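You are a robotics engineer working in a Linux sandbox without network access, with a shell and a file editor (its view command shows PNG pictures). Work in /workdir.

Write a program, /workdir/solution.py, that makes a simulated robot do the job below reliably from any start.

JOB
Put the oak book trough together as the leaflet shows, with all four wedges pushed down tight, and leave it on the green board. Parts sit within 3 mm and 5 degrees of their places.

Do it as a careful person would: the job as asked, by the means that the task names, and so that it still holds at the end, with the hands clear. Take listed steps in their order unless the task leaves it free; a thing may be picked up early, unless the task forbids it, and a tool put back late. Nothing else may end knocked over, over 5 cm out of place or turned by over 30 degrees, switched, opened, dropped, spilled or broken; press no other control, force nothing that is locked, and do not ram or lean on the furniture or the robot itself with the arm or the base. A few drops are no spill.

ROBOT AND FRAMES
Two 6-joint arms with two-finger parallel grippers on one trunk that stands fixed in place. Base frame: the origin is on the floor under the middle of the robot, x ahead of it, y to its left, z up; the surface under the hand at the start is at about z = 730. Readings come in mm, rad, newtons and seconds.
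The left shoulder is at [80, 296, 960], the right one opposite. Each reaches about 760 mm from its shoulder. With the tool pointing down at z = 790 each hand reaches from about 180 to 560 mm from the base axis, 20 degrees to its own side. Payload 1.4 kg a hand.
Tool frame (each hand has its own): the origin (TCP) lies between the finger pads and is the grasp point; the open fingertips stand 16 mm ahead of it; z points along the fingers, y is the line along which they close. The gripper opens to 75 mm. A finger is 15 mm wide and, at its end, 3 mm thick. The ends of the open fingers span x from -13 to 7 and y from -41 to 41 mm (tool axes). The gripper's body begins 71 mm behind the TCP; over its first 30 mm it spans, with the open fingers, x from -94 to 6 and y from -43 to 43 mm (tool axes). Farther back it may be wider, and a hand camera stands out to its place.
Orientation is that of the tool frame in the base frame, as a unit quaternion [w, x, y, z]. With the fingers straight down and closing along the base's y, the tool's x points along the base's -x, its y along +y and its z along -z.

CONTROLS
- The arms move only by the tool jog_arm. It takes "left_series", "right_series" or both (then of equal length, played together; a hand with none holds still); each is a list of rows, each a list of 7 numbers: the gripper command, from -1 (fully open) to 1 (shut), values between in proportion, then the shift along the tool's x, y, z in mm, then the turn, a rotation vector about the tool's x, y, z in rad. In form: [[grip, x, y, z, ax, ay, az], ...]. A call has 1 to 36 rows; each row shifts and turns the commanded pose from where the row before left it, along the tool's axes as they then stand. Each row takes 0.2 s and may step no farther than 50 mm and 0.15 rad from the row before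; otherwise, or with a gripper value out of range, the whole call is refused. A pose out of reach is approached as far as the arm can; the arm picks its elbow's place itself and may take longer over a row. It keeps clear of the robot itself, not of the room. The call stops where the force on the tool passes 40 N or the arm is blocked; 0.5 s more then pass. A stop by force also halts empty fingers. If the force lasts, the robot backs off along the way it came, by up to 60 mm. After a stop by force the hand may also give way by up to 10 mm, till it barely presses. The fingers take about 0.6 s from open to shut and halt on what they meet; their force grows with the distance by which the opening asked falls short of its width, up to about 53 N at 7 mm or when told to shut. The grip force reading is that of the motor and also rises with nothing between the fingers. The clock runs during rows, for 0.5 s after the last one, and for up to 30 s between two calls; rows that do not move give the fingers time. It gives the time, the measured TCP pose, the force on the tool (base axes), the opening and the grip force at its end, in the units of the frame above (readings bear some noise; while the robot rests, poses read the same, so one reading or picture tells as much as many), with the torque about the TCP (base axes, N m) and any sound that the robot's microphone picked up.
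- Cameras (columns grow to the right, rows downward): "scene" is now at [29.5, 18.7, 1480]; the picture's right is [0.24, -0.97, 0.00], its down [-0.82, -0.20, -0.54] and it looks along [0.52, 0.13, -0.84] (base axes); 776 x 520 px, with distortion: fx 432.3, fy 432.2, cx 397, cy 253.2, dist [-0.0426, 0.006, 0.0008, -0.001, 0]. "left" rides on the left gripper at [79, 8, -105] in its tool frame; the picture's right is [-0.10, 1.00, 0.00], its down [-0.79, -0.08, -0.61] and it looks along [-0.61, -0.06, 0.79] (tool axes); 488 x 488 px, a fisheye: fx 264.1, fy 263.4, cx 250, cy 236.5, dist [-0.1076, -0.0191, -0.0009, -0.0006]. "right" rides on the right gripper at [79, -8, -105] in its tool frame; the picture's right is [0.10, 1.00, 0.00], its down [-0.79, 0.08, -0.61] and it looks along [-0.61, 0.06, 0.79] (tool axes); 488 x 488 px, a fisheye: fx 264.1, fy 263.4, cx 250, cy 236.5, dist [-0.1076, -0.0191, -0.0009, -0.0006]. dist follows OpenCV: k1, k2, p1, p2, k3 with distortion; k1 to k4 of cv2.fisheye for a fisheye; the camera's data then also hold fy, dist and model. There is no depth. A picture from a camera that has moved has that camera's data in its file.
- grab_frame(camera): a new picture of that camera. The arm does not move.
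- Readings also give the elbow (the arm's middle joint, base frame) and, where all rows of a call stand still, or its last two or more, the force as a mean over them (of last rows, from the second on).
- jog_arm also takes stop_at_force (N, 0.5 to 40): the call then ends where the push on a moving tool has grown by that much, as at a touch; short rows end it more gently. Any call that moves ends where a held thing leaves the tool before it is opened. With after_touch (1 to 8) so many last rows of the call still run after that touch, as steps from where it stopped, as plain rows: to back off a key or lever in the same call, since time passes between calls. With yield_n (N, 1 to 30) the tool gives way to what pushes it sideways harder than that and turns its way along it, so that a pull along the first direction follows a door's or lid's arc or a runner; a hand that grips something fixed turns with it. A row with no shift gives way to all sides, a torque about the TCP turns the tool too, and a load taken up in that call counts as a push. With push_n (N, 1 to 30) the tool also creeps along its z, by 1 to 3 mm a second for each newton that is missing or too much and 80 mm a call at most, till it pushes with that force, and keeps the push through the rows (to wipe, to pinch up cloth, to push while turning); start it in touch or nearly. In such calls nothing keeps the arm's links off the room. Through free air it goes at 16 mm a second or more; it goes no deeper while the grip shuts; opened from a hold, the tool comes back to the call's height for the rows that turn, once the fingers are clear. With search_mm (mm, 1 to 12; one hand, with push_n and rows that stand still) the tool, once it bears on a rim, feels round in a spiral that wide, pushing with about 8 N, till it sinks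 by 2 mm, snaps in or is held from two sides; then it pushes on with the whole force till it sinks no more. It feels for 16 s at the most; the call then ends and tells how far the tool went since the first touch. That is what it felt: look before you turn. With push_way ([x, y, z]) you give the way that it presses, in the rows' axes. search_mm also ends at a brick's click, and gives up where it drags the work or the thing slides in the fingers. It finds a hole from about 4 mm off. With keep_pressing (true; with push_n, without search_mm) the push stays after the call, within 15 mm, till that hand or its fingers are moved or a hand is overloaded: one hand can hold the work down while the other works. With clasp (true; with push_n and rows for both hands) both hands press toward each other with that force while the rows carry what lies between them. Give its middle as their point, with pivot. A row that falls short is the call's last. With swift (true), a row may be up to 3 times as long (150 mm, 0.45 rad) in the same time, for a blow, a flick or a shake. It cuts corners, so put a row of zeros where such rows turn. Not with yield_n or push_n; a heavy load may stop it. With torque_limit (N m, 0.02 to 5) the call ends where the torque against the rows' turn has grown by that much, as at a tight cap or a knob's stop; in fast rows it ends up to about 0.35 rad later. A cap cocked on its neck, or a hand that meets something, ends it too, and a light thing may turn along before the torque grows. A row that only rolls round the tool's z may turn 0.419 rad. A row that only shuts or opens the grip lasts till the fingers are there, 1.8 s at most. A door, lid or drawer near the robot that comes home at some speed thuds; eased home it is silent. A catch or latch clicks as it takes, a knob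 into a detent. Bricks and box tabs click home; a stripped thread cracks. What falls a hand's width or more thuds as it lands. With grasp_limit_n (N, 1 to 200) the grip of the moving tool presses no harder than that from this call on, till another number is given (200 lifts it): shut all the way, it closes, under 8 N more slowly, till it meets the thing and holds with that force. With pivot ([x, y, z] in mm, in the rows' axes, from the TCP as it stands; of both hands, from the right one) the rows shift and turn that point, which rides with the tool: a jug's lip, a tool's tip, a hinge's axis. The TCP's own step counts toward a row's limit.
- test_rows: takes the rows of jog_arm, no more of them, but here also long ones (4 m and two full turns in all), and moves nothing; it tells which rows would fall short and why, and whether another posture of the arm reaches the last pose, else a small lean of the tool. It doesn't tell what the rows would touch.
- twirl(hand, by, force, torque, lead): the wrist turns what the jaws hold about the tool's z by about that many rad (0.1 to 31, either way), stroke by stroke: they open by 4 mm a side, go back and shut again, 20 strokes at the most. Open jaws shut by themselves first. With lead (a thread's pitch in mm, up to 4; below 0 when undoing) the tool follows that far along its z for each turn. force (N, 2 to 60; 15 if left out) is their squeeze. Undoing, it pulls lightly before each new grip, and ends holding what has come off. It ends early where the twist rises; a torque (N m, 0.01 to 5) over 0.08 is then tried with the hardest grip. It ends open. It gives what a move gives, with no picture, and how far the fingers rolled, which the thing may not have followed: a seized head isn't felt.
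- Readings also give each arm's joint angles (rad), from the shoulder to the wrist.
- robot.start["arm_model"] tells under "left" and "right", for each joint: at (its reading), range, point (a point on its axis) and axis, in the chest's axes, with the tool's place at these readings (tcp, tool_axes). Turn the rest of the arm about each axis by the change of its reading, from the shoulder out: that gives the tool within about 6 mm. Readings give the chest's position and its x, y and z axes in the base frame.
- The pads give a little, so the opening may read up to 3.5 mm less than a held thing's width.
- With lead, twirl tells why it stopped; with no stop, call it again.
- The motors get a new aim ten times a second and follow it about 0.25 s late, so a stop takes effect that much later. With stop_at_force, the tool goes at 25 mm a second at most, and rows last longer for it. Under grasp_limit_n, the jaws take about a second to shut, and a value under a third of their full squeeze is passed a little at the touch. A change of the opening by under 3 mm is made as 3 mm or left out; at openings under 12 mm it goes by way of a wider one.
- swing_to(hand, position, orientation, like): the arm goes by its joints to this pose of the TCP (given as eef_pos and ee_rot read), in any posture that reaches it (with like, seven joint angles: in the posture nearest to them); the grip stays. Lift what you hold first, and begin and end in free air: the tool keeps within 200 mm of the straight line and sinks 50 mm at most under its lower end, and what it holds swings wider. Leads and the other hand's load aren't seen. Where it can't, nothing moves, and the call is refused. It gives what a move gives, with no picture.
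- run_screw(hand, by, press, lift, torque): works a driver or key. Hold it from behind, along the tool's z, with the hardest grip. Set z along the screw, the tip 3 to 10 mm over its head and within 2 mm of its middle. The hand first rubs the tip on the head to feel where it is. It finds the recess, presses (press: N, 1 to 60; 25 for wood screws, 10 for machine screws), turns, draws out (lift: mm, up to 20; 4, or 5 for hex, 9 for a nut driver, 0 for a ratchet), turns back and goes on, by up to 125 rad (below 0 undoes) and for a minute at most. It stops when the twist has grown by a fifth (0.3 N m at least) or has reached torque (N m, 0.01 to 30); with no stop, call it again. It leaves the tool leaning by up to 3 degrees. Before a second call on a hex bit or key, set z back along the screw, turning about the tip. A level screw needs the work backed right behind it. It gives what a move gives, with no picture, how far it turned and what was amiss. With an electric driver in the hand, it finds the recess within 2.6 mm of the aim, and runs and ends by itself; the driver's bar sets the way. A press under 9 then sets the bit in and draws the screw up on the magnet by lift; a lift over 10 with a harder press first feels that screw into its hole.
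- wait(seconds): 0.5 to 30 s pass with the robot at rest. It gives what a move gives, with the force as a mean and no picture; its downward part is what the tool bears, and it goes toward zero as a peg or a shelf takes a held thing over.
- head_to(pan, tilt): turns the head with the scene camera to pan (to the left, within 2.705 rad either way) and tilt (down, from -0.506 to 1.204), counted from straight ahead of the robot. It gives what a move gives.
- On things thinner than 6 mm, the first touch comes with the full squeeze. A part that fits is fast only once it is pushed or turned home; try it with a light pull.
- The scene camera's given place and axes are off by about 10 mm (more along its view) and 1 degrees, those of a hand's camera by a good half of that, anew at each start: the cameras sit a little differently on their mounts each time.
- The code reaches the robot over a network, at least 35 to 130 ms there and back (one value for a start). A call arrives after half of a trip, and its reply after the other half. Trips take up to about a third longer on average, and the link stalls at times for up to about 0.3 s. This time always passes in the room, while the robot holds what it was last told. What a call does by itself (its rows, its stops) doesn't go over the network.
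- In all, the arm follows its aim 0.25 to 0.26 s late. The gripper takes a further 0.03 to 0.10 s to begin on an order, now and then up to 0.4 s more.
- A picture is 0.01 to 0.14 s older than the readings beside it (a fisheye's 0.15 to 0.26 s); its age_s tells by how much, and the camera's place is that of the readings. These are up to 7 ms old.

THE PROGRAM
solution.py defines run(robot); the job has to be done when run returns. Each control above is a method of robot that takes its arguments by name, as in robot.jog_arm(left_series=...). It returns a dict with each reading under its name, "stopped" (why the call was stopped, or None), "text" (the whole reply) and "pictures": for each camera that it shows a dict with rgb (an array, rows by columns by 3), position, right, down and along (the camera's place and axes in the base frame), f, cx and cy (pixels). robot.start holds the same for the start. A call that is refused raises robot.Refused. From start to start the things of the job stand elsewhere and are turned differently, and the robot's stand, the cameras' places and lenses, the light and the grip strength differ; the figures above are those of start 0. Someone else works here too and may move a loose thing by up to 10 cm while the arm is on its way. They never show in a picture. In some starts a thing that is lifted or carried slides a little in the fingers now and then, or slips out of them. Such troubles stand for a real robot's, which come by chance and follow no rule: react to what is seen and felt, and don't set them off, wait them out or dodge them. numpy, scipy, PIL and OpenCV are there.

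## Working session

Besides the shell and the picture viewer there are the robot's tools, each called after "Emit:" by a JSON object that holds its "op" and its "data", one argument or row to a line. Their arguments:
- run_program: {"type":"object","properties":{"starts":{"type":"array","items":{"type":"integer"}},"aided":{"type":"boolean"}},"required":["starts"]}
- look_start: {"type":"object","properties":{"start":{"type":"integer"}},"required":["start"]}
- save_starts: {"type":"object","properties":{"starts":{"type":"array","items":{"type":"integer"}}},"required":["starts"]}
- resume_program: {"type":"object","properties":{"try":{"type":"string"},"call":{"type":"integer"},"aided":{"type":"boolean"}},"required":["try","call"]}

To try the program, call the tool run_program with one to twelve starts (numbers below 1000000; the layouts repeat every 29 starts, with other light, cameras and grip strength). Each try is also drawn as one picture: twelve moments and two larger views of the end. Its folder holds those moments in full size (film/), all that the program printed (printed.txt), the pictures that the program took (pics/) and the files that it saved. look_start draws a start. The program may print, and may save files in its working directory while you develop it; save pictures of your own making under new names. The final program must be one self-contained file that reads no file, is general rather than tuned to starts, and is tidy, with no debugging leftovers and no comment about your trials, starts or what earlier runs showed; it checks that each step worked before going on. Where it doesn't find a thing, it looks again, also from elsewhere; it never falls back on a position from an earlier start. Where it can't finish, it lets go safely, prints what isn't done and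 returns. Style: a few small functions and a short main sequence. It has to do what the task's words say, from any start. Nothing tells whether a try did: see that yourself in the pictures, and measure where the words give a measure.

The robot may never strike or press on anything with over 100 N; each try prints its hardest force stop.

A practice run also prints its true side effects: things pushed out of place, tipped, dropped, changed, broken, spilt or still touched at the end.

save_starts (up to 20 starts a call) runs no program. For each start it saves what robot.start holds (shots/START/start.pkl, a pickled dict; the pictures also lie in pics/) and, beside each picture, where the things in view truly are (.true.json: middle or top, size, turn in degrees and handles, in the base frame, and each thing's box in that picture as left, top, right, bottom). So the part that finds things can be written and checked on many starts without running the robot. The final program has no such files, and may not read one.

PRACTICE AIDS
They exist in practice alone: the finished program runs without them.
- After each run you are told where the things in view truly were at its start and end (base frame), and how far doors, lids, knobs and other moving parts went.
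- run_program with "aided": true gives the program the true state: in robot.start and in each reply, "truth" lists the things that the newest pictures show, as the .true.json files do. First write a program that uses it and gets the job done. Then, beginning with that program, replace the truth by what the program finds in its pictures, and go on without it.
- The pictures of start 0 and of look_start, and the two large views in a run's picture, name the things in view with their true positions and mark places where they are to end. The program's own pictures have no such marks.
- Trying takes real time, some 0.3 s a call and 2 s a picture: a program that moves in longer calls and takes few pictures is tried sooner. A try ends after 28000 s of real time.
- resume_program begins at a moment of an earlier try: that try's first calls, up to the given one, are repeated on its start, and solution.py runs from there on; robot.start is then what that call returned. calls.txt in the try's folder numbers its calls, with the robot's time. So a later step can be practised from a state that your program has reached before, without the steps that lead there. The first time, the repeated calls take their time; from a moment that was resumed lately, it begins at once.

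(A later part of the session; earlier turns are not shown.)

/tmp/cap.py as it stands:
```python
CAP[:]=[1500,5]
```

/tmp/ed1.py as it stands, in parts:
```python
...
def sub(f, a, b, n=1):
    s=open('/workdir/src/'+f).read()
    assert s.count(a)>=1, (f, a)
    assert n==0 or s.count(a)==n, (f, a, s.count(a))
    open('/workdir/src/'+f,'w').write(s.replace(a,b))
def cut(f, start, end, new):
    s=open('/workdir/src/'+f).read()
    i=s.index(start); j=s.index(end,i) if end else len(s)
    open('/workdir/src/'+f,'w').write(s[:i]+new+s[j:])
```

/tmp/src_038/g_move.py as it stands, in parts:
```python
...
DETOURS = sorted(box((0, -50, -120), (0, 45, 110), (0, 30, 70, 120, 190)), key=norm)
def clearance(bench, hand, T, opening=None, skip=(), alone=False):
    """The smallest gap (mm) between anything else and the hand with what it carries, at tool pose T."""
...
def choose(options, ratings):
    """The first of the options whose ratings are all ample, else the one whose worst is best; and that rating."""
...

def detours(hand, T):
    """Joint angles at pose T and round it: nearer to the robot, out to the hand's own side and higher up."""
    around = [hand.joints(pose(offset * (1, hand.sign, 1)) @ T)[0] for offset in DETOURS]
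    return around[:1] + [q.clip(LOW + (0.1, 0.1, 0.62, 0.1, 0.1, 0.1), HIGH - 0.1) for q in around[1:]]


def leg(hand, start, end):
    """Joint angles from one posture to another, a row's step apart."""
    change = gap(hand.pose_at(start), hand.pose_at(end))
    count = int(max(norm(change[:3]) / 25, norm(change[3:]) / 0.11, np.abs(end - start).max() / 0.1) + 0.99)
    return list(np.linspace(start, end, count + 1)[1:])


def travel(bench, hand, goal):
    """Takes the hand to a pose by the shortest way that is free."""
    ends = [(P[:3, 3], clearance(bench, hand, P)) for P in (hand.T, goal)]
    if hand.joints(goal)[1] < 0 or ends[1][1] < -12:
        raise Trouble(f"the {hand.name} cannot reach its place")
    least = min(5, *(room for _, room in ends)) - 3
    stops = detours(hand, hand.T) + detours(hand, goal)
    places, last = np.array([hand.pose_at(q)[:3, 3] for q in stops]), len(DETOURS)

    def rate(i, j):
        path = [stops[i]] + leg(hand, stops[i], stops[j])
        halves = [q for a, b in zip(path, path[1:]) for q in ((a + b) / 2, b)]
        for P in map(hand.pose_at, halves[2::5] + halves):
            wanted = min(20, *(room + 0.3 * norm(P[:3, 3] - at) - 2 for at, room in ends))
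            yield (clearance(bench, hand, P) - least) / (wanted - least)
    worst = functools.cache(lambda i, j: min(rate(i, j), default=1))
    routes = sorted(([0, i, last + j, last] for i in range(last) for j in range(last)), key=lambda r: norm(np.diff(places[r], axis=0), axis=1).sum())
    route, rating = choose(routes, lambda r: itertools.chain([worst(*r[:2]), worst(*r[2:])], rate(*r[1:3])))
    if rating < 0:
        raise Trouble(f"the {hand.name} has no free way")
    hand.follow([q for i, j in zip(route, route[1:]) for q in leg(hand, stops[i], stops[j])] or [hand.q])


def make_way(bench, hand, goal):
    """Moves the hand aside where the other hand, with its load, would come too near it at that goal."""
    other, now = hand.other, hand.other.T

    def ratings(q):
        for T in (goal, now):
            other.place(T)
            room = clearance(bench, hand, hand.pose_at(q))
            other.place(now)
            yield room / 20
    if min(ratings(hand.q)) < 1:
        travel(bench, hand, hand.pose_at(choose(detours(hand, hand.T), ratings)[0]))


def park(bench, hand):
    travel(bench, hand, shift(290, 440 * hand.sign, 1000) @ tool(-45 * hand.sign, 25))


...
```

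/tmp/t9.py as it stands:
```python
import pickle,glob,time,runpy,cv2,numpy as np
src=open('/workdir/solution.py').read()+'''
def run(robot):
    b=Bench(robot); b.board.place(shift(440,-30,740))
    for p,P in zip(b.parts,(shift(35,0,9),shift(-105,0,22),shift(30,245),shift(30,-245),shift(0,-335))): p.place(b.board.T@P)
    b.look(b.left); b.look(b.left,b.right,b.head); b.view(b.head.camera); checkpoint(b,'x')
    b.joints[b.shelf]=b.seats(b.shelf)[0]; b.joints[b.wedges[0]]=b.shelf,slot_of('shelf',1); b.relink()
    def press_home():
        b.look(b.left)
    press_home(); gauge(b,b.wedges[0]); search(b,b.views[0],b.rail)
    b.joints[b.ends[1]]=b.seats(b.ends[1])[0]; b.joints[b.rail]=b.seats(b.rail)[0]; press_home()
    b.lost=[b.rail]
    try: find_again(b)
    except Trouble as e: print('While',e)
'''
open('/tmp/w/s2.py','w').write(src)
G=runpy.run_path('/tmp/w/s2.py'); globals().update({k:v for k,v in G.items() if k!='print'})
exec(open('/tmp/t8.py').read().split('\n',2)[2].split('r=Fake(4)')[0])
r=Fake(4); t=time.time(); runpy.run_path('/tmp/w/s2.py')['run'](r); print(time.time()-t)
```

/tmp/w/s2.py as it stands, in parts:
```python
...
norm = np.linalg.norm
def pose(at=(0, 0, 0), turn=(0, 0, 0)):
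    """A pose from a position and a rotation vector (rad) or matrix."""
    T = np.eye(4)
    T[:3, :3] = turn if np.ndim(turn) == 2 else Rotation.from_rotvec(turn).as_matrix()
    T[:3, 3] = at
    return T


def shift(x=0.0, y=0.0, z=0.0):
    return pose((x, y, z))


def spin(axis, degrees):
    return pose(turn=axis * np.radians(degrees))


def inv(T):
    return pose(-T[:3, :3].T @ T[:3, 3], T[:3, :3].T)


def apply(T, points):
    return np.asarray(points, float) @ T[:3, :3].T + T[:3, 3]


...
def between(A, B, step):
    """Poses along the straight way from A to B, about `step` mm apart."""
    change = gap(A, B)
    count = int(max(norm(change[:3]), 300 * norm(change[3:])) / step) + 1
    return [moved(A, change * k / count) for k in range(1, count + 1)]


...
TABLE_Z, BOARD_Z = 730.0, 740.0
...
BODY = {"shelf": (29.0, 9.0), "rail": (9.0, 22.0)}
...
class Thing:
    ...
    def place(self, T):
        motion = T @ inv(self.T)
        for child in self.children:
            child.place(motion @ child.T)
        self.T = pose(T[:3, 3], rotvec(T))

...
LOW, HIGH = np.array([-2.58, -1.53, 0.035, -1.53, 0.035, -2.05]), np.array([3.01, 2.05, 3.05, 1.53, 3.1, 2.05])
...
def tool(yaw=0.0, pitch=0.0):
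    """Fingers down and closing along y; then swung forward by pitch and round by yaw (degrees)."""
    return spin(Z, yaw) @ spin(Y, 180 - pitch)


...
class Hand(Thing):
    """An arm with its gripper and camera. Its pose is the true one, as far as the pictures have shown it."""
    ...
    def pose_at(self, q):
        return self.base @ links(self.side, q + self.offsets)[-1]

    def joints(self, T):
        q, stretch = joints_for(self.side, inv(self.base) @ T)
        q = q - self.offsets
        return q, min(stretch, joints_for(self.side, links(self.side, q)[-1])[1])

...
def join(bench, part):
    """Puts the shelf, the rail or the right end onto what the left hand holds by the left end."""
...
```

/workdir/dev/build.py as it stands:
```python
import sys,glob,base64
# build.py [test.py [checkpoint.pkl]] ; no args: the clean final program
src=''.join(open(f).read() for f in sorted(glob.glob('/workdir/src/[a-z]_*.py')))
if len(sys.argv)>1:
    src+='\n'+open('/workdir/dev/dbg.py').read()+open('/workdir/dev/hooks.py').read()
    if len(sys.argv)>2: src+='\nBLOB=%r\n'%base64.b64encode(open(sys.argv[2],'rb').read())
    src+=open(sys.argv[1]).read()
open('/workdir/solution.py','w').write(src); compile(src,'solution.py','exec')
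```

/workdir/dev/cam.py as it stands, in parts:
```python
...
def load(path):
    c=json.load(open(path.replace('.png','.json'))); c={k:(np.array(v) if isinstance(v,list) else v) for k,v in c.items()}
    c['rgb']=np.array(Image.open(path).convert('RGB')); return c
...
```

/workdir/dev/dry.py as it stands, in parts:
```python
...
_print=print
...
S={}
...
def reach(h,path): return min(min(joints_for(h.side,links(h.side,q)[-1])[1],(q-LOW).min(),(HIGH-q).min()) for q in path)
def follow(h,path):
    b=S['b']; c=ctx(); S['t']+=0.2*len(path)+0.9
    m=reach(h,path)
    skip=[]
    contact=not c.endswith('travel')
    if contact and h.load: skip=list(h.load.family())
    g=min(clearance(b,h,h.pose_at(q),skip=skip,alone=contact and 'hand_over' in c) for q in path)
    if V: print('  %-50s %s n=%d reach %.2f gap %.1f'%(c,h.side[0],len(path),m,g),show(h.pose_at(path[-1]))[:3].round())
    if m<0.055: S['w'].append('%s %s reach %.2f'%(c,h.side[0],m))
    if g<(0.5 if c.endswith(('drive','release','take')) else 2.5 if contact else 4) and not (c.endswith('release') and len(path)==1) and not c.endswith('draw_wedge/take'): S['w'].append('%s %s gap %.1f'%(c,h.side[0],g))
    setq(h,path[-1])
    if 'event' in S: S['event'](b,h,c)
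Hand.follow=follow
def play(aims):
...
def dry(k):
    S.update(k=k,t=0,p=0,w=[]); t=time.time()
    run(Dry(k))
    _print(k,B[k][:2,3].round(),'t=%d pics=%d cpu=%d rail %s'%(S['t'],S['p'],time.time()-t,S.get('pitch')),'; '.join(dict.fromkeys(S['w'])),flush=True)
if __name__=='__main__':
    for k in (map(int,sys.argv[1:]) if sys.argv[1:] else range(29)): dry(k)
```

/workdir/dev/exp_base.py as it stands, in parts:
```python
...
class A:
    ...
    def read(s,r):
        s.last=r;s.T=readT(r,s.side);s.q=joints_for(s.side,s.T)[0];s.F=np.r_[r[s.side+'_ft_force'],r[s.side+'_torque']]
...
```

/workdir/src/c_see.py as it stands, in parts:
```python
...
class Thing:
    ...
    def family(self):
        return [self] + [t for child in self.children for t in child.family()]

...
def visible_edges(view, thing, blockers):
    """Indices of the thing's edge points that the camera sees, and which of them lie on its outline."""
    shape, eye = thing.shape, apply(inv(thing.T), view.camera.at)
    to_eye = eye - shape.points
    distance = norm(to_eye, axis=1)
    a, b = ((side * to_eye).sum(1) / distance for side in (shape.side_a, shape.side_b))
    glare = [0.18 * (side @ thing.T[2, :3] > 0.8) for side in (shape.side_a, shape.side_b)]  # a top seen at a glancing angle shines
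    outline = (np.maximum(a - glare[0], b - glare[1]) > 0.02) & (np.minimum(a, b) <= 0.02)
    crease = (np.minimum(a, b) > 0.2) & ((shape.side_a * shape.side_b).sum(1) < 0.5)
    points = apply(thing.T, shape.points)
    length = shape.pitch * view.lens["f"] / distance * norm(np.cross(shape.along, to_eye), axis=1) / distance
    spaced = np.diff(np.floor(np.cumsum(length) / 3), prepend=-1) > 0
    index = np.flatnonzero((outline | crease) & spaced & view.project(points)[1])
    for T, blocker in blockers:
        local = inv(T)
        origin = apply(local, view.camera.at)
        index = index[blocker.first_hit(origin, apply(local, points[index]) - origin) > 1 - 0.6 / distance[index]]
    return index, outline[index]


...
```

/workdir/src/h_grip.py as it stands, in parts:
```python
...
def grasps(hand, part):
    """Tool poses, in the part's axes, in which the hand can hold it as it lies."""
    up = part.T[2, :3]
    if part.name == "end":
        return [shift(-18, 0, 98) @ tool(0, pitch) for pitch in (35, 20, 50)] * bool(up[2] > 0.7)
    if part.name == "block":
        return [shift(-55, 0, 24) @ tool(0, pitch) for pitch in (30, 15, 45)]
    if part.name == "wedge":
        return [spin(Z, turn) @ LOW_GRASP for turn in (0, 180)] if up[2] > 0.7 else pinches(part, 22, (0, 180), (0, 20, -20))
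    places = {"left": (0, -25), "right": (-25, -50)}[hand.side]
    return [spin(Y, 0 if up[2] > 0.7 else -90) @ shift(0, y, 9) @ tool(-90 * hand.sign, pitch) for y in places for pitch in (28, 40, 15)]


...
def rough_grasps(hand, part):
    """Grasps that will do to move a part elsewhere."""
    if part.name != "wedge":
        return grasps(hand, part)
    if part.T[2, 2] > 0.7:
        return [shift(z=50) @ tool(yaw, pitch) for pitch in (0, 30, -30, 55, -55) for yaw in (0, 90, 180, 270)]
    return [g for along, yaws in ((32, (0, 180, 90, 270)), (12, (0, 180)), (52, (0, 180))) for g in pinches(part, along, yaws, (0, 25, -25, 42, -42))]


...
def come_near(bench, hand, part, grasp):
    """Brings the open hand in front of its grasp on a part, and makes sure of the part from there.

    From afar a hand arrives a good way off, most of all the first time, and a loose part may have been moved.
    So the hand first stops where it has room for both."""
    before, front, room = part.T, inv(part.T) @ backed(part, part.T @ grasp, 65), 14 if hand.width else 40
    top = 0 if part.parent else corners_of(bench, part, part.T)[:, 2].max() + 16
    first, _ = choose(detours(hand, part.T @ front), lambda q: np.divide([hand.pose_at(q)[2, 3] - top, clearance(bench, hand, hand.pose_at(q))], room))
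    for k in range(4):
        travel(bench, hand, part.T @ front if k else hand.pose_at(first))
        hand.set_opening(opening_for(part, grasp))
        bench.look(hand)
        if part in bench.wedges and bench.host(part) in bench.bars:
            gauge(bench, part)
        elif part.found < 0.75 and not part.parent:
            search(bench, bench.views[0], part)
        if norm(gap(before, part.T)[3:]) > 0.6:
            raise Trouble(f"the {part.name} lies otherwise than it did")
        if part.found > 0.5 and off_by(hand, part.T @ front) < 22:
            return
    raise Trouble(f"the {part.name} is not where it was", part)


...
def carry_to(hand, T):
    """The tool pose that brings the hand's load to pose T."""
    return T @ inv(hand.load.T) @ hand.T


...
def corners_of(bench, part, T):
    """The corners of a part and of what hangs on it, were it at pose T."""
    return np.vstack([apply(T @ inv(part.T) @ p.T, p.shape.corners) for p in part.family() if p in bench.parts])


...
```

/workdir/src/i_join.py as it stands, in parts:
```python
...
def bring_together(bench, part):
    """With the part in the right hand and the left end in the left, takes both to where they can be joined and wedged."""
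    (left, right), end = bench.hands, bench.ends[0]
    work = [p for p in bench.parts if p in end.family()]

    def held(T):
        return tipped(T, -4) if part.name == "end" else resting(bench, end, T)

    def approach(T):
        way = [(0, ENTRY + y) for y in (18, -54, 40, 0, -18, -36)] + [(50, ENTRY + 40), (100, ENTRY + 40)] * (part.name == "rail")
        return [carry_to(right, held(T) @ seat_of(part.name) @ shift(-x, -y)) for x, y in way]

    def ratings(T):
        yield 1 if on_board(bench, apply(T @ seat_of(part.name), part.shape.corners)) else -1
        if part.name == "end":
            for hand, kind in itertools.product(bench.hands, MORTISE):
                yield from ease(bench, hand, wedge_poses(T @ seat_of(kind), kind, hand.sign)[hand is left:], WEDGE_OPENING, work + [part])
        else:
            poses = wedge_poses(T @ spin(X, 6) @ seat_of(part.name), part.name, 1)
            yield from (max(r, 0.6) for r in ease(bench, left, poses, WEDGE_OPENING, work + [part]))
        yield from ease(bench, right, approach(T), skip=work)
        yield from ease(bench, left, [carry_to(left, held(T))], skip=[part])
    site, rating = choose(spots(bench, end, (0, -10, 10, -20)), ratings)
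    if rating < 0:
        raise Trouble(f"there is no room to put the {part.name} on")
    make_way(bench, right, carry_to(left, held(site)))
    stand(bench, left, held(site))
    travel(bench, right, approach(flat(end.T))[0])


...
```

```bash
cd /workdir; cat > /tmp/e41.py <<'E'
exec(open('/tmp/ed1.py').read())
sub('c_see.py','''    outline = (np.maximum(a - glare[0], b - glare[1]) > 0.02) & (np.minimum(a, b) <= 0.02)
''','''    sure = 2.5 / distance  # of a face seen edge-on, either the near or the far edge may make the outline
    outline = (np.maximum(a - glare[0], b - glare[1]) > sure) & (np.minimum(a, b) < -sure)
''')
sub('h_grip.py','''    places = {"left": (0, -25), "right": (-25, -50)}[hand.side]
    return [spin(Y, 0 if up[2] > 0.7 else -90) @ shift(0, y, 9) @ tool(-90 * hand.sign, pitch) for y in places for pitch in (28, 40, 15)]
''','''    return straddles(hand, part, {"left": (0, -25), "right": (-25, -50)}[hand.side], (28, 40, 15))


def straddles(hand, bar, places, pitches):
    """Grasps across a bar at these places along it, with the hand leaning to its own side."""
    lying = spin(Y, 0 if bar.T[2, 2] > 0.7 else -90)
    return [lying @ shift(0, y, 9) @ tool(-90 * hand.sign, pitch) for y in places for pitch in pitches]
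''')
sub('h_grip.py','''    if part.name != "wedge":
        return grasps(hand, part)
''','''    if part.name in BODY:
        return straddles(hand, part, (0, 25, -25, 50, -50), (28, 40, 15, 47, 0))
    if part.name != "wedge":
        return grasps(hand, part)
''')
cut('g_move.py','def detours(hand, T):','def leg(','''def detours(bench, hand, T):
    """Joint angles at pose T and round it: nearer to the robot, out to the hand's own side and higher up.

    A load is kept from the front of the board, where it would be out of reach if it fell."""
    spare = max(apply(inv(bench.board.T), T[:3, 3])[0] + 55, 0) if hand.load else np.inf
    around = [hand.joints(shift(max(x, -spare), y * hand.sign, z) @ T)[0] for x, y, z in DETOURS]
    return around[:1] + [q.clip(LOW + (0.1, 0.1, 0.62, 0.1, 0.1, 0.1), HIGH - 0.1) for q in around[1:]]


''')
sub('g_move.py','detours(hand, hand.T) + detours(hand, goal)','detours(bench, hand, hand.T) + detours(bench, hand, goal)')
sub('g_move.py','choose(detours(hand, hand.T), ratings)','choose(detours(bench, hand, hand.T), ratings)')
sub('h_grip.py','''    first, _ = choose(detours(hand, part.T @ front), lambda q: np.divide([hand.pose_at(q)[2, 3] - top, clearance(bench, hand, hand.pose_at(q))], room))
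''','''    stops = map(hand.pose_at, detours(bench, hand, part.T @ front))
    first, _ = choose(stops, lambda T: np.divide([T[2, 3] - top, clearance(bench, hand, T)], room))
''')
sub('h_grip.py','part.T @ front if k else hand.pose_at(first))','part.T @ front if k else first)')
E
python3 /tmp/e41.py; grep -n "detours(" src/*.py dev/*.py | cut -c1-120
cat > /tmp/dh.py <<'E'
import sys; ks=list(map(int,sys.argv[1:])); sys.argv=['x','0','0']
exec(open('/workdir/dev/dry.py').read().replace("if __name__=='__main__':","if 0:"))
_f=Hand.follow
def fo(h,path):
    b=S['b']
    if h.load and h.load.name!='wedge':
        for q in path:
            T=h.pose_at(q)@inv(h.T)@h.load.T
            key=h.load.name+h.side[0]+('+' if len(h.load.family())>1 and h.load.name=='end' else '')
            z=corners_of(b,h.load,T)[:,2].min()-BOARD_Z; x=apply(inv(b.board.T),T[:3,3])[0]
            o=H.setdefault(key,[0,999,0]); o[0]=max(o[0],z); o[1]=min(o[1],x)
        o[2]+=sum(norm(h.pose_at(a)[:3,3]-h.pose_at(c)[:3,3]) for a,c in zip([h.q]+list(path),path))
    _f(h,path)
Hand.follow=fo
def glide(goals,step):
    for h,T in goals.items(): h.follow([h.joints(P)[0] for P in between(h.T,T,step)])
for k in ks:
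    H={}; dry(k); _print('      ',' '.join('%s z%.0f x%.0f d%.0f'%(n,*v) for n,v in H.items()))
E
export OMP_NUM_THREADS=1; timeout 560 python3 /tmp/dh.py 0 1 2 3 4 5 6 7 8 9 10 11 12 13 14 > /tmp/d1.txt 2>&1 & timeout 560 python3 /tmp/dh.py 15 16 17 18 19 20 21 22 23 24 25 26 27 28 > /tmp/d2.txt 2>&1; wait; cat /tmp/d1.txt /tmp/d2.txt | cut -c1-190
```

```text
src/g_move.py:54:def detours(bench, hand, T):
src/g_move.py:76:    stops = detours(bench, hand, hand.T) + detours(bench, hand, goal)
src/g_move.py:104:        travel(bench, hand, hand.pose_at(choose(detours(bench, hand, hand.T), ratings)[0]))
src/h_grip.py:95:    stops = map(hand.pose_at, detours(bench, hand, part.T @ front))
0 [432. 170.] t=804 pics=189 cpu=32 rail 28 join/release/fo r gap -12.6; release/fo l gap -7.9; push l reach 0.40 trunk -7; join/release/fo r gap -11.7; release/fo l gap -6.2; join/release/f
       shelfr z30 x-37 d156 endl z9 x-15 d79 blockr z8 x-15 d31 endl+ z38 x-63 d333 railr z59 x-109 d297 endr z78 x-19 d219
1 [445. -56.] t=818 pics=189 cpu=20 rail 28 join/release/fo r gap -12.0; release/fo l gap -7.9; join/release/fo r gap -11.7; release/fo l gap -6.2; join/release/fo r gap -3.3; release/fo r g
       shelfr z30 x8 d143 endl z0 x30 d0 blockr z38 x-60 d263 endl+ z8 x-15 d121 railr z59 x-105 d267 endr z22 x-15 d232
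2 [438.  33.] t=828 pics=190 cpu=27 rail 28 join/release/fo r gap -12.0; release/fo l gap -7.9; join/release/fo r gap -11.7; release/fo l gap -6.2; join/release/fo r gap -3.3; release/fo r g
       shelfr z96 x-16 d325 endl z37 x30 d104 blockr z37 x-30 d191 endl+ z8 x-60 d157 railr z247 x-107 d716 endr z22 x-19 d193
3 [432.  81.] t=793 pics=183 cpu=30 rail 28 join/release/fo r gap -12.0; release/fo l gap -7.9; choose make_way -0.40; join/bring_together/stand/travel/fo l gap -7.8; join/bring_together/sta
       shelfr z265 x-0 d603 endl z37 x-0 d117 blockr z0 x0 d3 endl+ z77 x-60 d377 railr z125 x-105 d427 endr z22 x-61 d161
4 [444. -24.] t=814 pics=188 cpu=21 rail 28 join/release/fo r gap -12.0; release/fo l gap -7.9; join/release/fo r gap -11.7; release/fo l gap -6.2; join/release/fo r gap -3.3; release/fo r g
       shelfr z30 x8 d143 endl z0 x30 d0 blockr z37 x-45 d214 endl+ z8 x-30 d144 railr z95 x-105 d311 endr z22 x-31 d219
5 [437. -40.] t=818 pics=189 cpu=21 rail 28 join/release/fo r gap -12.0; release/fo l gap -7.9; join/release/fo r gap -11.7; release/fo l gap -6.2; join/release/fo r gap -3.3; release/fo r g
       shelfr z30 x8 d143 endl z0 x30 d0 blockr z38 x-61 d264 endl+ z8 x-15 d121 railr z59 x-105 d265 endr z22 x-16 d233
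6 [397. 122.] t=805 pics=181 cpu=31 rail 28 join/release/fo r gap -12.0; release/fo l gap -7.9; join/release/fo r gap -11.7; release/fo l gap -6.2; join/release/fo r gap -3.3; release/fo r g
       shelfr z30 x-37 d157 endl z9 x-15 d79 blockr z0 x0 d3 endl+ z8 x-15 d204 railr z95 x-105 d299 endr z78 x29 d209
7 [435.   4.] t=820 pics=190 cpu=22 rail 28 join/release/fo r gap -12.0; release/fo l gap -7.9; join/release/fo r gap -11.7; release/fo l gap -6.2; join/release/fo r gap -3.3; release/fo r g
       shelfr z30 x8 d122 endl z8 x30 d40 blockr z37 x-30 d191 endl+ z9 x-60 d159 railr z95 x-106 d284 endr z22 x-19 d213
8 [532.  78.] t=870 pics=204 cpu=26 rail 28 join/release/fo r gap -12.6; release/fo l gap -7.9; join/release/fo r gap -11.7; release/fo l gap -6.2; join/release/fo r gap -3.3; release/fo r g
       shelfl z8 x-15 d65 shelfr z100 x-55 d322 endl z8 x30 d107 blockr z37 x-45 d206 endl+ z37 x-90 d353 railr z85 x-105 d320 endr z22 x-91 d188
9 [424. 134.] t=799 pics=190 cpu=28 rail 28 join/release/fo r gap -12.0; release/fo l gap -7.9; choose make_way -0.30; join/bring_together/stand/travel/fo l gap -5.9; join/bring_together/sta
       shelfr z30 x-15 d146 endl z8 x15 d62 blockr z8 x-15 d31 endl+ z78 x-60 d557 railr z95 x-108 d330 endr z78 x-45 d242
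10 [437.  39.] t=826 pics=190 cpu=27 rail 28 join/release/fo r gap -12.0; release/fo l gap -7.9; join/release/fo r gap -11.7; release/fo l gap -6.2; join/release/fo r gap -3.3; release/fo r 
       shelfr z96 x-16 d325 endl z37 x30 d104 blockr z37 x-30 d191 endl+ z8 x-60 d157 railr z247 x-107 d713 endr z22 x-19 d193
11 [530. 100.] t=877 pics=202 cpu=27 rail 28 join/fetch/bring_nearer/take/take/fo l gap 0.6; join/fetch/bring_nearer/take/take l gap -3.4; join/release/fo r gap -12.6; release/fo l gap -7.9;
       shelfl z37 x-0 d90 shelfr z95 x-45 d283 endl z8 x30 d124 blockr z37 x-30 d184 endl+ z38 x-90 d330 railr z95 x-105 d306 endr z22 x-91 d188
12 [442. -38.] t=817 pics=188 cpu=20 rail 28 join/release/fo r gap -12.0; release/fo l gap -7.9; join/release/fo r gap -11.7; release/fo l gap -6.2; join/release/fo r gap -3.3; release/fo r 
       shelfr z30 x8 d143 endl z0 x30 d0 blockr z37 x-30 d197 endl+ z8 x-30 d144 railr z125 x-105 d384 endr z22 x-30 d217
13 [433.  46.] t=794 pics=183 cpu=31 rail 28 join/release/fo r gap -12.0; release/fo l gap -7.9; join/release/fo r gap -11.7; release/fo l gap -6.2; join/release/fo r gap -3.3; release/fo r 
       shelfr z96 x-15 d328 endl z37 x-0 d117 blockr z37 x-15 d85 endl+ z9 x-60 d129 railr z244 x-105 d699 endr z22 x-19 d193
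14 [436. 107.] t=800 pics=188 cpu=39 rail 28 join/release/fo r gap -12.0; release/fo l gap -7.9; choose make_way -0.38; join/bring_together/stand/travel/fo l gap -5.9; join/bring_together/st
       shelfr z174 x-15 d479 endl z37 x-15 d127 blockr z8 x-15 d36 endl+ z38 x-60 d302 railr z95 x-108 d333 endr z128 x-60 d338
15 [382.  92.] t=795 pics=187 cpu=34 rail 28 join/release/fo r gap -12.0; release/fo l gap -7.9; join/release/fo r gap -11.7; release/fo l gap -6.2; join/release/fo r gap -3.3; release/fo r 
       shelfr z95 x15 d271 endl z37 x15 d109 blockr z8 x-0 d18 endl+ z8 x-0 d134 railr z241 x-107 d656 endr z22 x30 d150
16 [483.   5.] t=818 pics=190 cpu=23 rail 28 join/release/fo r gap -12.0; release/fo l gap -7.9; join/release/fo r gap -11.7; release/fo l gap -6.2; join/release/fo r gap -3.3; release/fo r 
       shelfr z30 x8 d122 endl z8 x30 d40 blockr z37 x-30 d191 endl+ z9 x-75 d250 railr z175 x-107 d483 endr z22 x-76 d226
17 [527. 102.] t=869 pics=204 cpu=26 rail 28 join/fetch/bring_nearer/take/take/fo l gap 0.4; join/fetch/bring_nearer/take/take l gap -3.6; join/release/fo r gap -12.6; release/fo l gap -7.9;
       shelfl z37 x-0 d90 shelfr z95 x-45 d283 endl z8 x30 d124 blockr z8 x-45 d119 endl+ z38 x-90 d360 railr z95 x-107 d308 endr z78 x-90 d286
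18 [475.  84.] t=794 pics=186 cpu=32 rail 28 join/release/fo r gap -12.6; release/fo l gap -7.9; choose make_way -0.38; join/bring_together/stand/travel/fo l gap -5.9; join/bring_together/st
       shelfr z156 x-35 d456 endl z8 x-30 d92 blockr z8 x-0 d18 endl+ z38 x-60 d350 railr z95 x-108 d324 endr z22 x-60 d159
19 [440. 127.] t=806 pics=191 cpu=27 rail 28 join/release/fo r gap -12.6; release/fo l gap -7.9; choose make_way -0.30; join/bring_together/stand/travel/fo l gap -5.9; join/bring_together/st
       shelfr z30 x-7 d134 endl z8 x15 d44 blockr z8 x-15 d31 endl+ z38 x-60 d531 railr z95 x-108 d330 endr z78 x-31 d241
20 [393.   1.] t=785 pics=181 cpu=24 rail 28 join/release/fo r gap -12.0; choose draw_wedge 0.39; release/fo l gap -7.9; join/release/fo r gap -11.7; release/fo l gap -6.2; join/release/fo r
       shelfr z30 x30 d133 endl z0 x30 d8 blockr z8 x-15 d48 endl+ z8 x-15 d118 railr z59 x-105 d333 endr z22 x26 d228
21 [481.  29.] t=828 pics=190 cpu=30 rail 28 join/release/fo r gap -12.0; release/fo l gap -7.9; join/release/fo r gap -11.7; release/fo l gap -6.2; join/release/fo r gap -3.3; release/fo r 
       shelfr z150 x-55 d462 endl z37 x30 d104 blockr z37 x-30 d209 endl+ z10 x-90 d246 railr z145 x-105 d495 endr z22 x-49 d204
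22 [492. -42.] t=820 pics=190 cpu=18 rail 28 join/release/fo r gap -12.0; release/fo l gap -7.9; join/release/fo r gap -11.7; release/fo l gap -6.2; join/release/fo r gap -3.3; release/fo r 
       shelfr z30 x-7 d134 endl z8 x15 d44 blockr z37 x-45 d214 endl+ z9 x-75 d162 railr z95 x-105 d277 endr z22 x-76 d242
23 [526. 162.] t=841 pics=197 cpu=29 rail 40 join/fetch/bring_nearer/take/take/fo l gap 0.4; join/fetch/bring_nearer/take/take l gap -3.6; choose bring_together 0.49; join/release/fo r gap -
       shelfl z8 x-15 d68 shelfr z95 x-83 d443 endl z8 x30 d158 blockr z8 x-15 d30 endl+ z37 x-90 d401 railr z85 x-105 d320 endr z142 x-91 d413
24 [431. 126.] t=803 pics=188 cpu=41 rail 28 join/release/fo r gap -12.0; release/fo l gap -7.9; choose make_way -0.31; join/bring_together/stand/travel/fo l gap -4.0; join/bring_together/st
       shelfr z145 x-55 d413 endl z37 x-15 d126 blockr z8 x-15 d36 endl+ z38 x-60 d303 railr z95 x-110 d336 endr z128 x-61 d339
25 [481. -55.] t=819 pics=190 cpu=19 rail 28 join/release/fo r gap -12.0; release/fo l gap -7.9; join/release/fo r gap -11.7; release/fo l gap -6.2; join/release/fo r gap -3.3; release/fo r 
       shelfr z30 x-7 d147 endl z8 x15 d31 blockr z37 x-45 d214 endl+ z8 x-45 d141 railr z95 x-105 d294 endr z22 x-45 d224
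26 [526. 117.] t=871 pics=204 cpu=28 rail 28 join/fetch/bring_nearer/take/take/fo l gap 0.5; join/fetch/bring_nearer/take/take l gap -3.5; join/release/fo r gap -12.6; release/fo l gap -7.9;
       shelfl z37 x-0 d90 shelfr z95 x-45 d283 endl z8 x30 d124 blockr z37 x-30 d184 endl+ z38 x-90 d432 railr z95 x-107 d346 endr z22 x-91 d188
27 [392.  64.] t=795 pics=184 cpu=32 rail 28 join/release/fo r gap -12.0; release/fo l gap -7.9; push l reach 0.55 trunk 1; join/release/fo r gap -11.7; release/fo l gap -6.2; join/release/f
       shelfr z30 x-0 d104 endl z37 x0 d109 blockr z0 x0 d3 endl+ z8 x-30 d115 railr z242 x-105 d731 endr z22 x26 d167
28 [435.   4.] t=820 pics=190 cpu=22 rail 28 join/release/fo r gap -12.0; release/fo l gap -7.9; join/release/fo r gap -11.7; release/fo l gap -6.2; join/release/fo r gap -3.3; release/fo r 
       shelfr z30 x8 d122 endl z8 x30 d40 blockr z37 x-30 d191 endl+ z9 x-60 d159 railr z95 x-106 d284 endr z22 x-19 d213
```

```bash
cd /workdir; cat > /tmp/e42.py <<'E'
exec(open('/tmp/ed1.py').read())
cut('g_move.py','def detours(bench, hand, T):','def leg(','''def detours(hand, T):
    """Joint angles at pose T and round it: nearer to the robot, out to the hand's own side and higher up."""
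    around = [hand.joints(pose(offset * (1, hand.sign, 1)) @ T)[0] for offset in DETOURS]
    return around[:1] + [q.clip(LOW + (0.1, 0.1, 0.62, 0.1, 0.1, 0.1), HIGH - 0.1) for q in around[1:]]


def over_board(bench, hand, q):
    """A rating that is low for a load at the board's front edge or beyond: if it fell there, it would be out of reach."""
    return 0.3 if hand.load and (inv(bench.board.T) @ hand.pose_at(q))[0, 3] < -135 else 1


''')
sub('g_move.py','detours(bench, hand, hand.T) + detours(bench, hand, goal)','detours(hand, hand.T) + detours(hand, goal)')
sub('h_grip.py','detours(bench, hand, part.T @ front)','detours(hand, part.T @ front)')
sub('g_move.py','''    def rate(i, j):
''','''    def rate(i, j):
        yield over_board(bench, hand, stops[j]) if j % last else 1
''')
cut('g_move.py','def make_way(','def park(','''def make_way(bench, hand, goal, onward=None):
    """Moves the hand aside, or on toward its next place, where the other hand with its load would come too near it at that goal."""
    other, now = hand.other, hand.other.T

    def ratings(q):
        for T in (goal, now):
            other.place(T)
            room = clearance(bench, hand, hand.pose_at(q))
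            other.place(now)
            yield room / 15
    if min(ratings(hand.q)) < 1:
        stops = detours(hand, hand.T) if onward is None else sum(zip(detours(hand, onward), detours(hand, hand.T)), ())
        stop, _ = choose(stops, lambda q: itertools.chain([over_board(bench, hand, q)], ratings(q)))
        travel(bench, hand, hand.pose_at(stop))


''')
sub('i_join.py','make_way(bench, right, carry_to(left, held(site)))','make_way(bench, right, carry_to(left, held(site)), approach(site)[2])')
E
python3 /tmp/e42.py
python3 - <<'E'
s=open('/tmp/dh.py').read()
s=s.replace("def fo(h,path):","def follow(h,path):").replace("Hand.follow=fo","Hand.follow=follow")
open('/tmp/dh.py','w').write(s)
E
export OMP_NUM_THREADS=1; timeout 560 python3 /tmp/dh.py 0 1 2 3 4 5 6 7 8 9 10 11 12 13 14 > /tmp/d1.txt 2>&1 & timeout 560 python3 /tmp/dh.py 15 16 17 18 19 20 21 22 23 24 25 26 27 28 > /tmp/d2.txt 2>&1; wait; cat /tmp/d1.txt /tmp/d2.txt | cut -c1-230
```

```text
0 [432. 170.] t=802 pics=189 cpu=23 rail 28 push l reach 0.40 trunk -7
       shelfr z30 x-37 d168 endl z9 x-15 d79 blockr z8 x-15 d31 endl+ z38 x-63 d404 railr z59 x-107 d219 endr z83 x-19 d255
1 [445. -56.] t=816 pics=189 cpu=14 rail 28 
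       shelfr z30 x8 d155 endl z0 x30 d0 blockr z38 x-60 d263 endl+ z8 x-15 d124 railr z59 x-105 d303 endr z22 x-15 d246
2 [438.  33.] t=824 pics=190 cpu=22 rail 28 
       shelfr z30 x8 d159 endl z37 x30 d104 blockr z37 x-30 d191 endl+ z9 x-60 d223 railr z247 x-105 d673 endr z22 x-19 d207
3 [432.  81.] t=788 pics=183 cpu=18 rail 28 
       shelfr z30 x-0 d153 endl z37 x-0 d117 blockr z0 x0 d3 endl+ z77 x-60 d413 railr z81 x-105 d432 endr z22 x-60 d174
4 [444. -24.] t=812 pics=188 cpu=17 rail 28 
       shelfr z30 x8 d155 endl z0 x30 d0 blockr z37 x-45 d214 endl+ z8 x-30 d147 railr z59 x-105 d248 endr z22 x-31 d233
5 [437. -40.] t=816 pics=189 cpu=18 rail 28 
       shelfr z30 x8 d155 endl z0 x30 d0 blockr z38 x-61 d264 endl+ z8 x-15 d124 railr z59 x-106 d304 endr z22 x-16 d248
6 [397. 122.] t=805 pics=181 cpu=23 rail 28 
       shelfr z30 x-37 d168 endl z9 x-15 d79 blockr z0 x0 d3 endl+ z8 x-15 d207 railr z59 x-129 d340 endr z83 x30 d244
7 [435.   4.] t=818 pics=190 cpu=17 rail 28 
       shelfr z30 x8 d134 endl z8 x30 d40 blockr z37 x-30 d191 endl+ z9 x-60 d162 railr z59 x-105 d223 endr z22 x-19 d228
8 [532.  78.] t=870 pics=204 cpu=20 rail 28 
       shelfl z8 x-15 d65 shelfr z100 x-65 d367 endl z8 x30 d107 blockr z37 x-45 d206 endl+ z37 x-90 d372 railr z79 x-105 d369 endr z22 x-91 d202
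9 [424. 134.] t=800 pics=190 cpu=18 rail 28 push l reach 0.63 trunk -2
       shelfr z30 x-15 d158 endl z8 x15 d62 blockr z8 x-15 d31 endl+ z78 x-60 d580 railr z95 x-107 d462 endr z23 x-46 d186
10 [437.  39.] t=824 pics=190 cpu=20 rail 28 
       shelfr z30 x8 d159 endl z37 x30 d104 blockr z37 x-30 d191 endl+ z9 x-60 d223 railr z247 x-105 d671 endr z22 x-19 d208
11 [530. 100.] t=878 pics=202 cpu=21 rail 28 join/fetch/bring_nearer/take/take l gap -3.4
       shelfl z37 x-0 d90 shelfr z95 x-18 d269 endl z8 x30 d124 blockr z37 x-30 d184 endl+ z37 x-90 d555 railr z59 x-105 d254 endr z22 x-90 d201
12 [442. -38.] t=813 pics=188 cpu=17 rail 28 
       shelfr z30 x8 d155 endl z0 x30 d0 blockr z37 x-30 d197 endl+ z8 x-30 d147 railr z59 x-105 d248 endr z22 x-30 d232
13 [433.  46.] t=791 pics=183 cpu=24 rail 28 
       shelfr z30 x-0 d153 endl z37 x-0 d117 blockr z37 x-15 d85 endl+ z9 x-60 d132 railr z244 x-105 d711 endr z22 x-19 d208
14 [436. 107.] t=795 pics=188 cpu=21 rail 28 
       shelfr z30 x-15 d161 endl z37 x-15 d127 blockr z8 x-15 d36 endl+ z38 x-60 d322 railr z81 x-106 d474 endr z23 x-61 d193
15 [382.  92.] t=794 pics=187 cpu=25 rail 28 
       shelfr z30 x15 d150 endl z37 x15 d109 blockr z8 x-0 d18 endl+ z8 x-0 d137 railr z241 x-107 d668 endr z22 x30 d166
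16 [483.   5.] t=815 pics=190 cpu=12 rail 28 
       shelfr z30 x8 d134 endl z8 x30 d40 blockr z37 x-30 d191 endl+ z9 x-75 d185 railr z59 x-105 d210 endr z22 x-76 d240
17 [527. 102.] t=871 pics=204 cpu=18 rail 28 join/fetch/bring_nearer/take/take l gap 0.4; join/fetch/bring_nearer/take/take l gap -3.6
       shelfl z37 x-0 d90 shelfr z95 x-18 d269 endl z8 x30 d124 blockr z8 x-45 d119 endl+ z37 x-90 d612 railr z59 x-106 d254 endr z23 x-91 d222
18 [475.  84.] t=789 pics=186 cpu=15 rail 28 
       shelfr z30 x-30 d140 endl z8 x-30 d92 blockr z8 x-0 d18 endl+ z38 x-60 d334 railr z81 x-107 d433 endr z22 x-60 d174
19 [440. 127.] t=803 pics=191 cpu=18 rail 28 
       shelfr z30 x-7 d145 endl z8 x15 d44 blockr z8 x-15 d31 endl+ z38 x-60 d555 railr z95 x-107 d462 endr z23 x-31 d164
20 [393.   1.] t=783 pics=181 cpu=23 rail 28 choose draw_wedge 0.39
       shelfr z30 x30 d145 endl z0 x30 d8 blockr z8 x-15 d48 endl+ z8 x-15 d122 railr z59 x-105 d344 endr z22 x26 d243
21 [481.  29.] t=821 pics=190 cpu=23 rail 28 
       shelfr z102 x-111 d429 endl z37 x30 d104 blockr z37 x-30 d209 endl+ z9 x-90 d253 railr z81 x-105 d279 endr z22 x-49 d218
22 [492. -42.] t=817 pics=190 cpu=14 rail 28 
       shelfr z30 x-7 d145 endl z8 x15 d44 blockr z37 x-45 d214 endl+ z9 x-75 d165 railr z59 x-105 d215 endr z22 x-76 d256
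23 [526. 162.] t=838 pics=197 cpu=21 rail 40 join/fetch/bring_nearer/take/take l gap 0.4; join/fetch/bring_nearer/take/take l gap -3.6; choose bring_together 0.49; choose bring_together 0.42
       shelfl z8 x-15 d68 shelfr z95 x-33 d328 endl z8 x30 d158 blockr z8 x-15 d30 endl+ z37 x-90 d404 railr z85 x-105 d331 endr z83 x-91 d313
24 [431. 126.] t=796 pics=188 cpu=22 rail 28 push l reach 0.63 trunk 3; push l reach 0.54 trunk 0; push l reach 0.54 trunk 1
       shelfr z30 x-15 d161 endl z37 x-15 d126 blockr z8 x-15 d36 endl+ z38 x-60 d306 railr z81 x-107 d473 endr z23 x-61 d193
25 [481. -55.] t=816 pics=190 cpu=11 rail 28 
       shelfr z30 x-7 d159 endl z8 x15 d31 blockr z37 x-45 d214 endl+ z8 x-45 d144 railr z59 x-105 d235 endr z22 x-45 d239
26 [526. 117.] t=871 pics=204 cpu=20 rail 28 join/fetch/bring_nearer/take/take l gap 0.5; join/fetch/bring_nearer/take/take l gap -3.5
       shelfl z37 x-0 d90 shelfr z95 x-18 d269 endl z8 x30 d124 blockr z37 x-30 d184 endl+ z37 x-90 d570 railr z59 x-106 d273 endr z22 x-91 d202
27 [392.  64.] t=788 pics=184 cpu=28 rail 28 push l reach 0.55 trunk 1
       shelfr z30 x-0 d115 endl z37 x0 d109 blockr z0 x0 d3 endl+ z8 x-30 d118 railr z59 x-105 d335 endr z22 x26 d182
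28 [435.   4.] t=818 pics=190 cpu=18 rail 28 
       shelfr z30 x8 d134 endl z8 x30 d40 blockr z37 x-30 d191 endl+ z9 x-60 d162 railr z59 x-105 d223 endr z22 x-19 d228
```

```bash
cd /workdir; sed -i 's/(28, 40, 15, 47, 0))/(28, 40, 15, 43, 0))/' src/h_grip.py; export OMP_NUM_THREADS=1; python3 dev/dry.py 2 > /tmp/d1.txt & python3 dev/dry.py 15 > /tmp/d2.txt; wait; for f in /tmp/d1.txt /tmp/d2.txt; do awk '/choose bring_together/{n++} n==2{print; if(/feed/) exit}' $f | cut -c1-150; grep -B12 -m2 "choose bring_together" $f | tail -13 | cut -c1-150; echo; done
```

```text
   choose bring_together 1.00 [-60. 180.   0.   0.   0.  10.]
   choose make_way 1.00 
   choose travel 1.00 
  join/bring_together/make_way/travel                r n=7 reach 0.75 gap 20.6 [417. -24. 829.]
  join/bring_together/stand/lift                     l n=2 reach 0.95 gap 24.5 [447. 202. 846.]
   choose travel 0.94 
  join/bring_together/stand/travel                   l n=8 reach 0.60 gap 18.9 [359. 198. 845.]
  join/bring_together/stand                          l n=3 reach 0.68 gap 23.2 [359. 198. 839.]
  join/bring_together/stand                          l n=1 reach 0.67 gap 23.2 [359. 198. 838.]
   choose travel 0.70 
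  join/bring_together/travel                         r n=20 reach 0.07 gap 13.3 [463.  -3. 831.]
  join/start_bar/<genexpr>/feed                      r n=3 reach 0.41 gap 44.5 [461.   7. 832.]
  join/fetch/take/take                               r n=1 reach 1.09 gap 11.0 [333.   6. 796.]
  join/fetch/take/take                               r n=6 reach 1.09 gap 11.0 [333.   6. 775.]
  join/fetch/take/take                               r n=1 reach 1.11 gap 11.0 [333.   6. 771.]
  join/lift                                          r n=4 reach 1.09 gap 31.8 [333.   6. 796.]
   choose best_grasp 1.00 
   choose come_near 1.00 
   choose travel 1.00 
  join/fetch/take/take/come_near/travel              l n=21 reach 0.45 gap 23.3 [410. 196. 891.]
  join/fetch/take/take                               l n=4 reach 0.91 gap 14.0 [430. 199. 862.]
  join/fetch/take/take                               l n=1 reach 0.92 gap 14.0 [433. 200. 859.]
  join/fetch/take/take                               l n=6 reach 0.92 gap 14.0 [445. 202. 842.]
  join/fetch/take/take                               l n=1 reach 0.94 gap 14.0 [447. 202. 838.]
   choose bring_together 1.00 [-60. 180.   0.   0.   0.  10.]

   choose bring_together 0.60 [  0. 200.   0.   0.   0.   0.]
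  join/bring_together/stand/lift                     l n=2 reach 0.64 gap 42.1 [378. 258. 846.]
   choose travel 0.95 
  join/bring_together/stand/travel                   l n=3 reach 0.51 gap 18.9 [361. 281. 845.]
  join/bring_together/stand                          l n=3 reach 0.50 gap 22.6 [361. 281. 839.]
  join/bring_together/stand                          l n=1 reach 0.50 gap 22.6 [361. 281. 838.]
   choose travel 0.93 
  join/bring_together/travel                         r n=26 reach 0.24 gap 13.3 [428.  65. 831.]
  join/start_bar/<genexpr>/feed                      r n=3 reach 0.47 gap 48.9 [428.  75. 832.]
  join/fetch/take/take                               r n=1 reach 1.06 gap 11.0 [277.  65. 796.]
  join/fetch/take/take                               r n=6 reach 1.07 gap 11.0 [277.  65. 775.]
  join/fetch/take/take                               r n=1 reach 1.08 gap 11.0 [277.  65. 771.]
  join/lift                                          r n=4 reach 1.06 gap 31.8 [277.  65. 796.]
   choose best_grasp 1.00 
   choose come_near 1.00 
   choose travel 1.00 
  join/fetch/take/take/come_near/travel              l n=22 reach 0.41 gap 21.6 [343. 245. 891.]
  join/fetch/take/take                               l n=4 reach 0.63 gap 14.0 [362. 252. 862.]
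  join/fetch/take/take                               l n=1 reach 0.63 gap 14.0 [365. 253. 859.]
  join/fetch/take/take                               l n=6 reach 0.63 gap 14.0 [376. 257. 842.]
  join/fetch/take/take                               l n=1 reach 0.63 gap 14.0 [378. 258. 838.]
   choose bring_together 0.60 [  0. 200.   0.   0.   0.   0.]
```

```bash
cd /workdir; export OMP_NUM_THREADS=1; python3 dev/build.py /tmp/cap.py; (cd /tmp/w && timeout 100 python3 /tmp/t9.py 2>&1 | tail -5) & python3 dev/dry.py 8 11 17 23 26 | cut -c1-200; wait; rm -rf /tmp/src_040; cp -r src /tmp/src_040
```

```text
4.052086591720581
8 [532.  78.] t=874 pics=205 cpu=21 rail 28 
11 [530. 100.] t=877 pics=205 cpu=21 rail 28 join/fetch/take/take/come_near/travel l gap -0.6
17 [527. 102.] t=871 pics=204 cpu=19 rail 28 
23 [526. 162.] t=838 pics=197 cpu=19 rail 40 choose bring_together 0.49; choose bring_together 0.42
26 [526. 117.] t=877 pics=205 cpu=20 rail 28 
```

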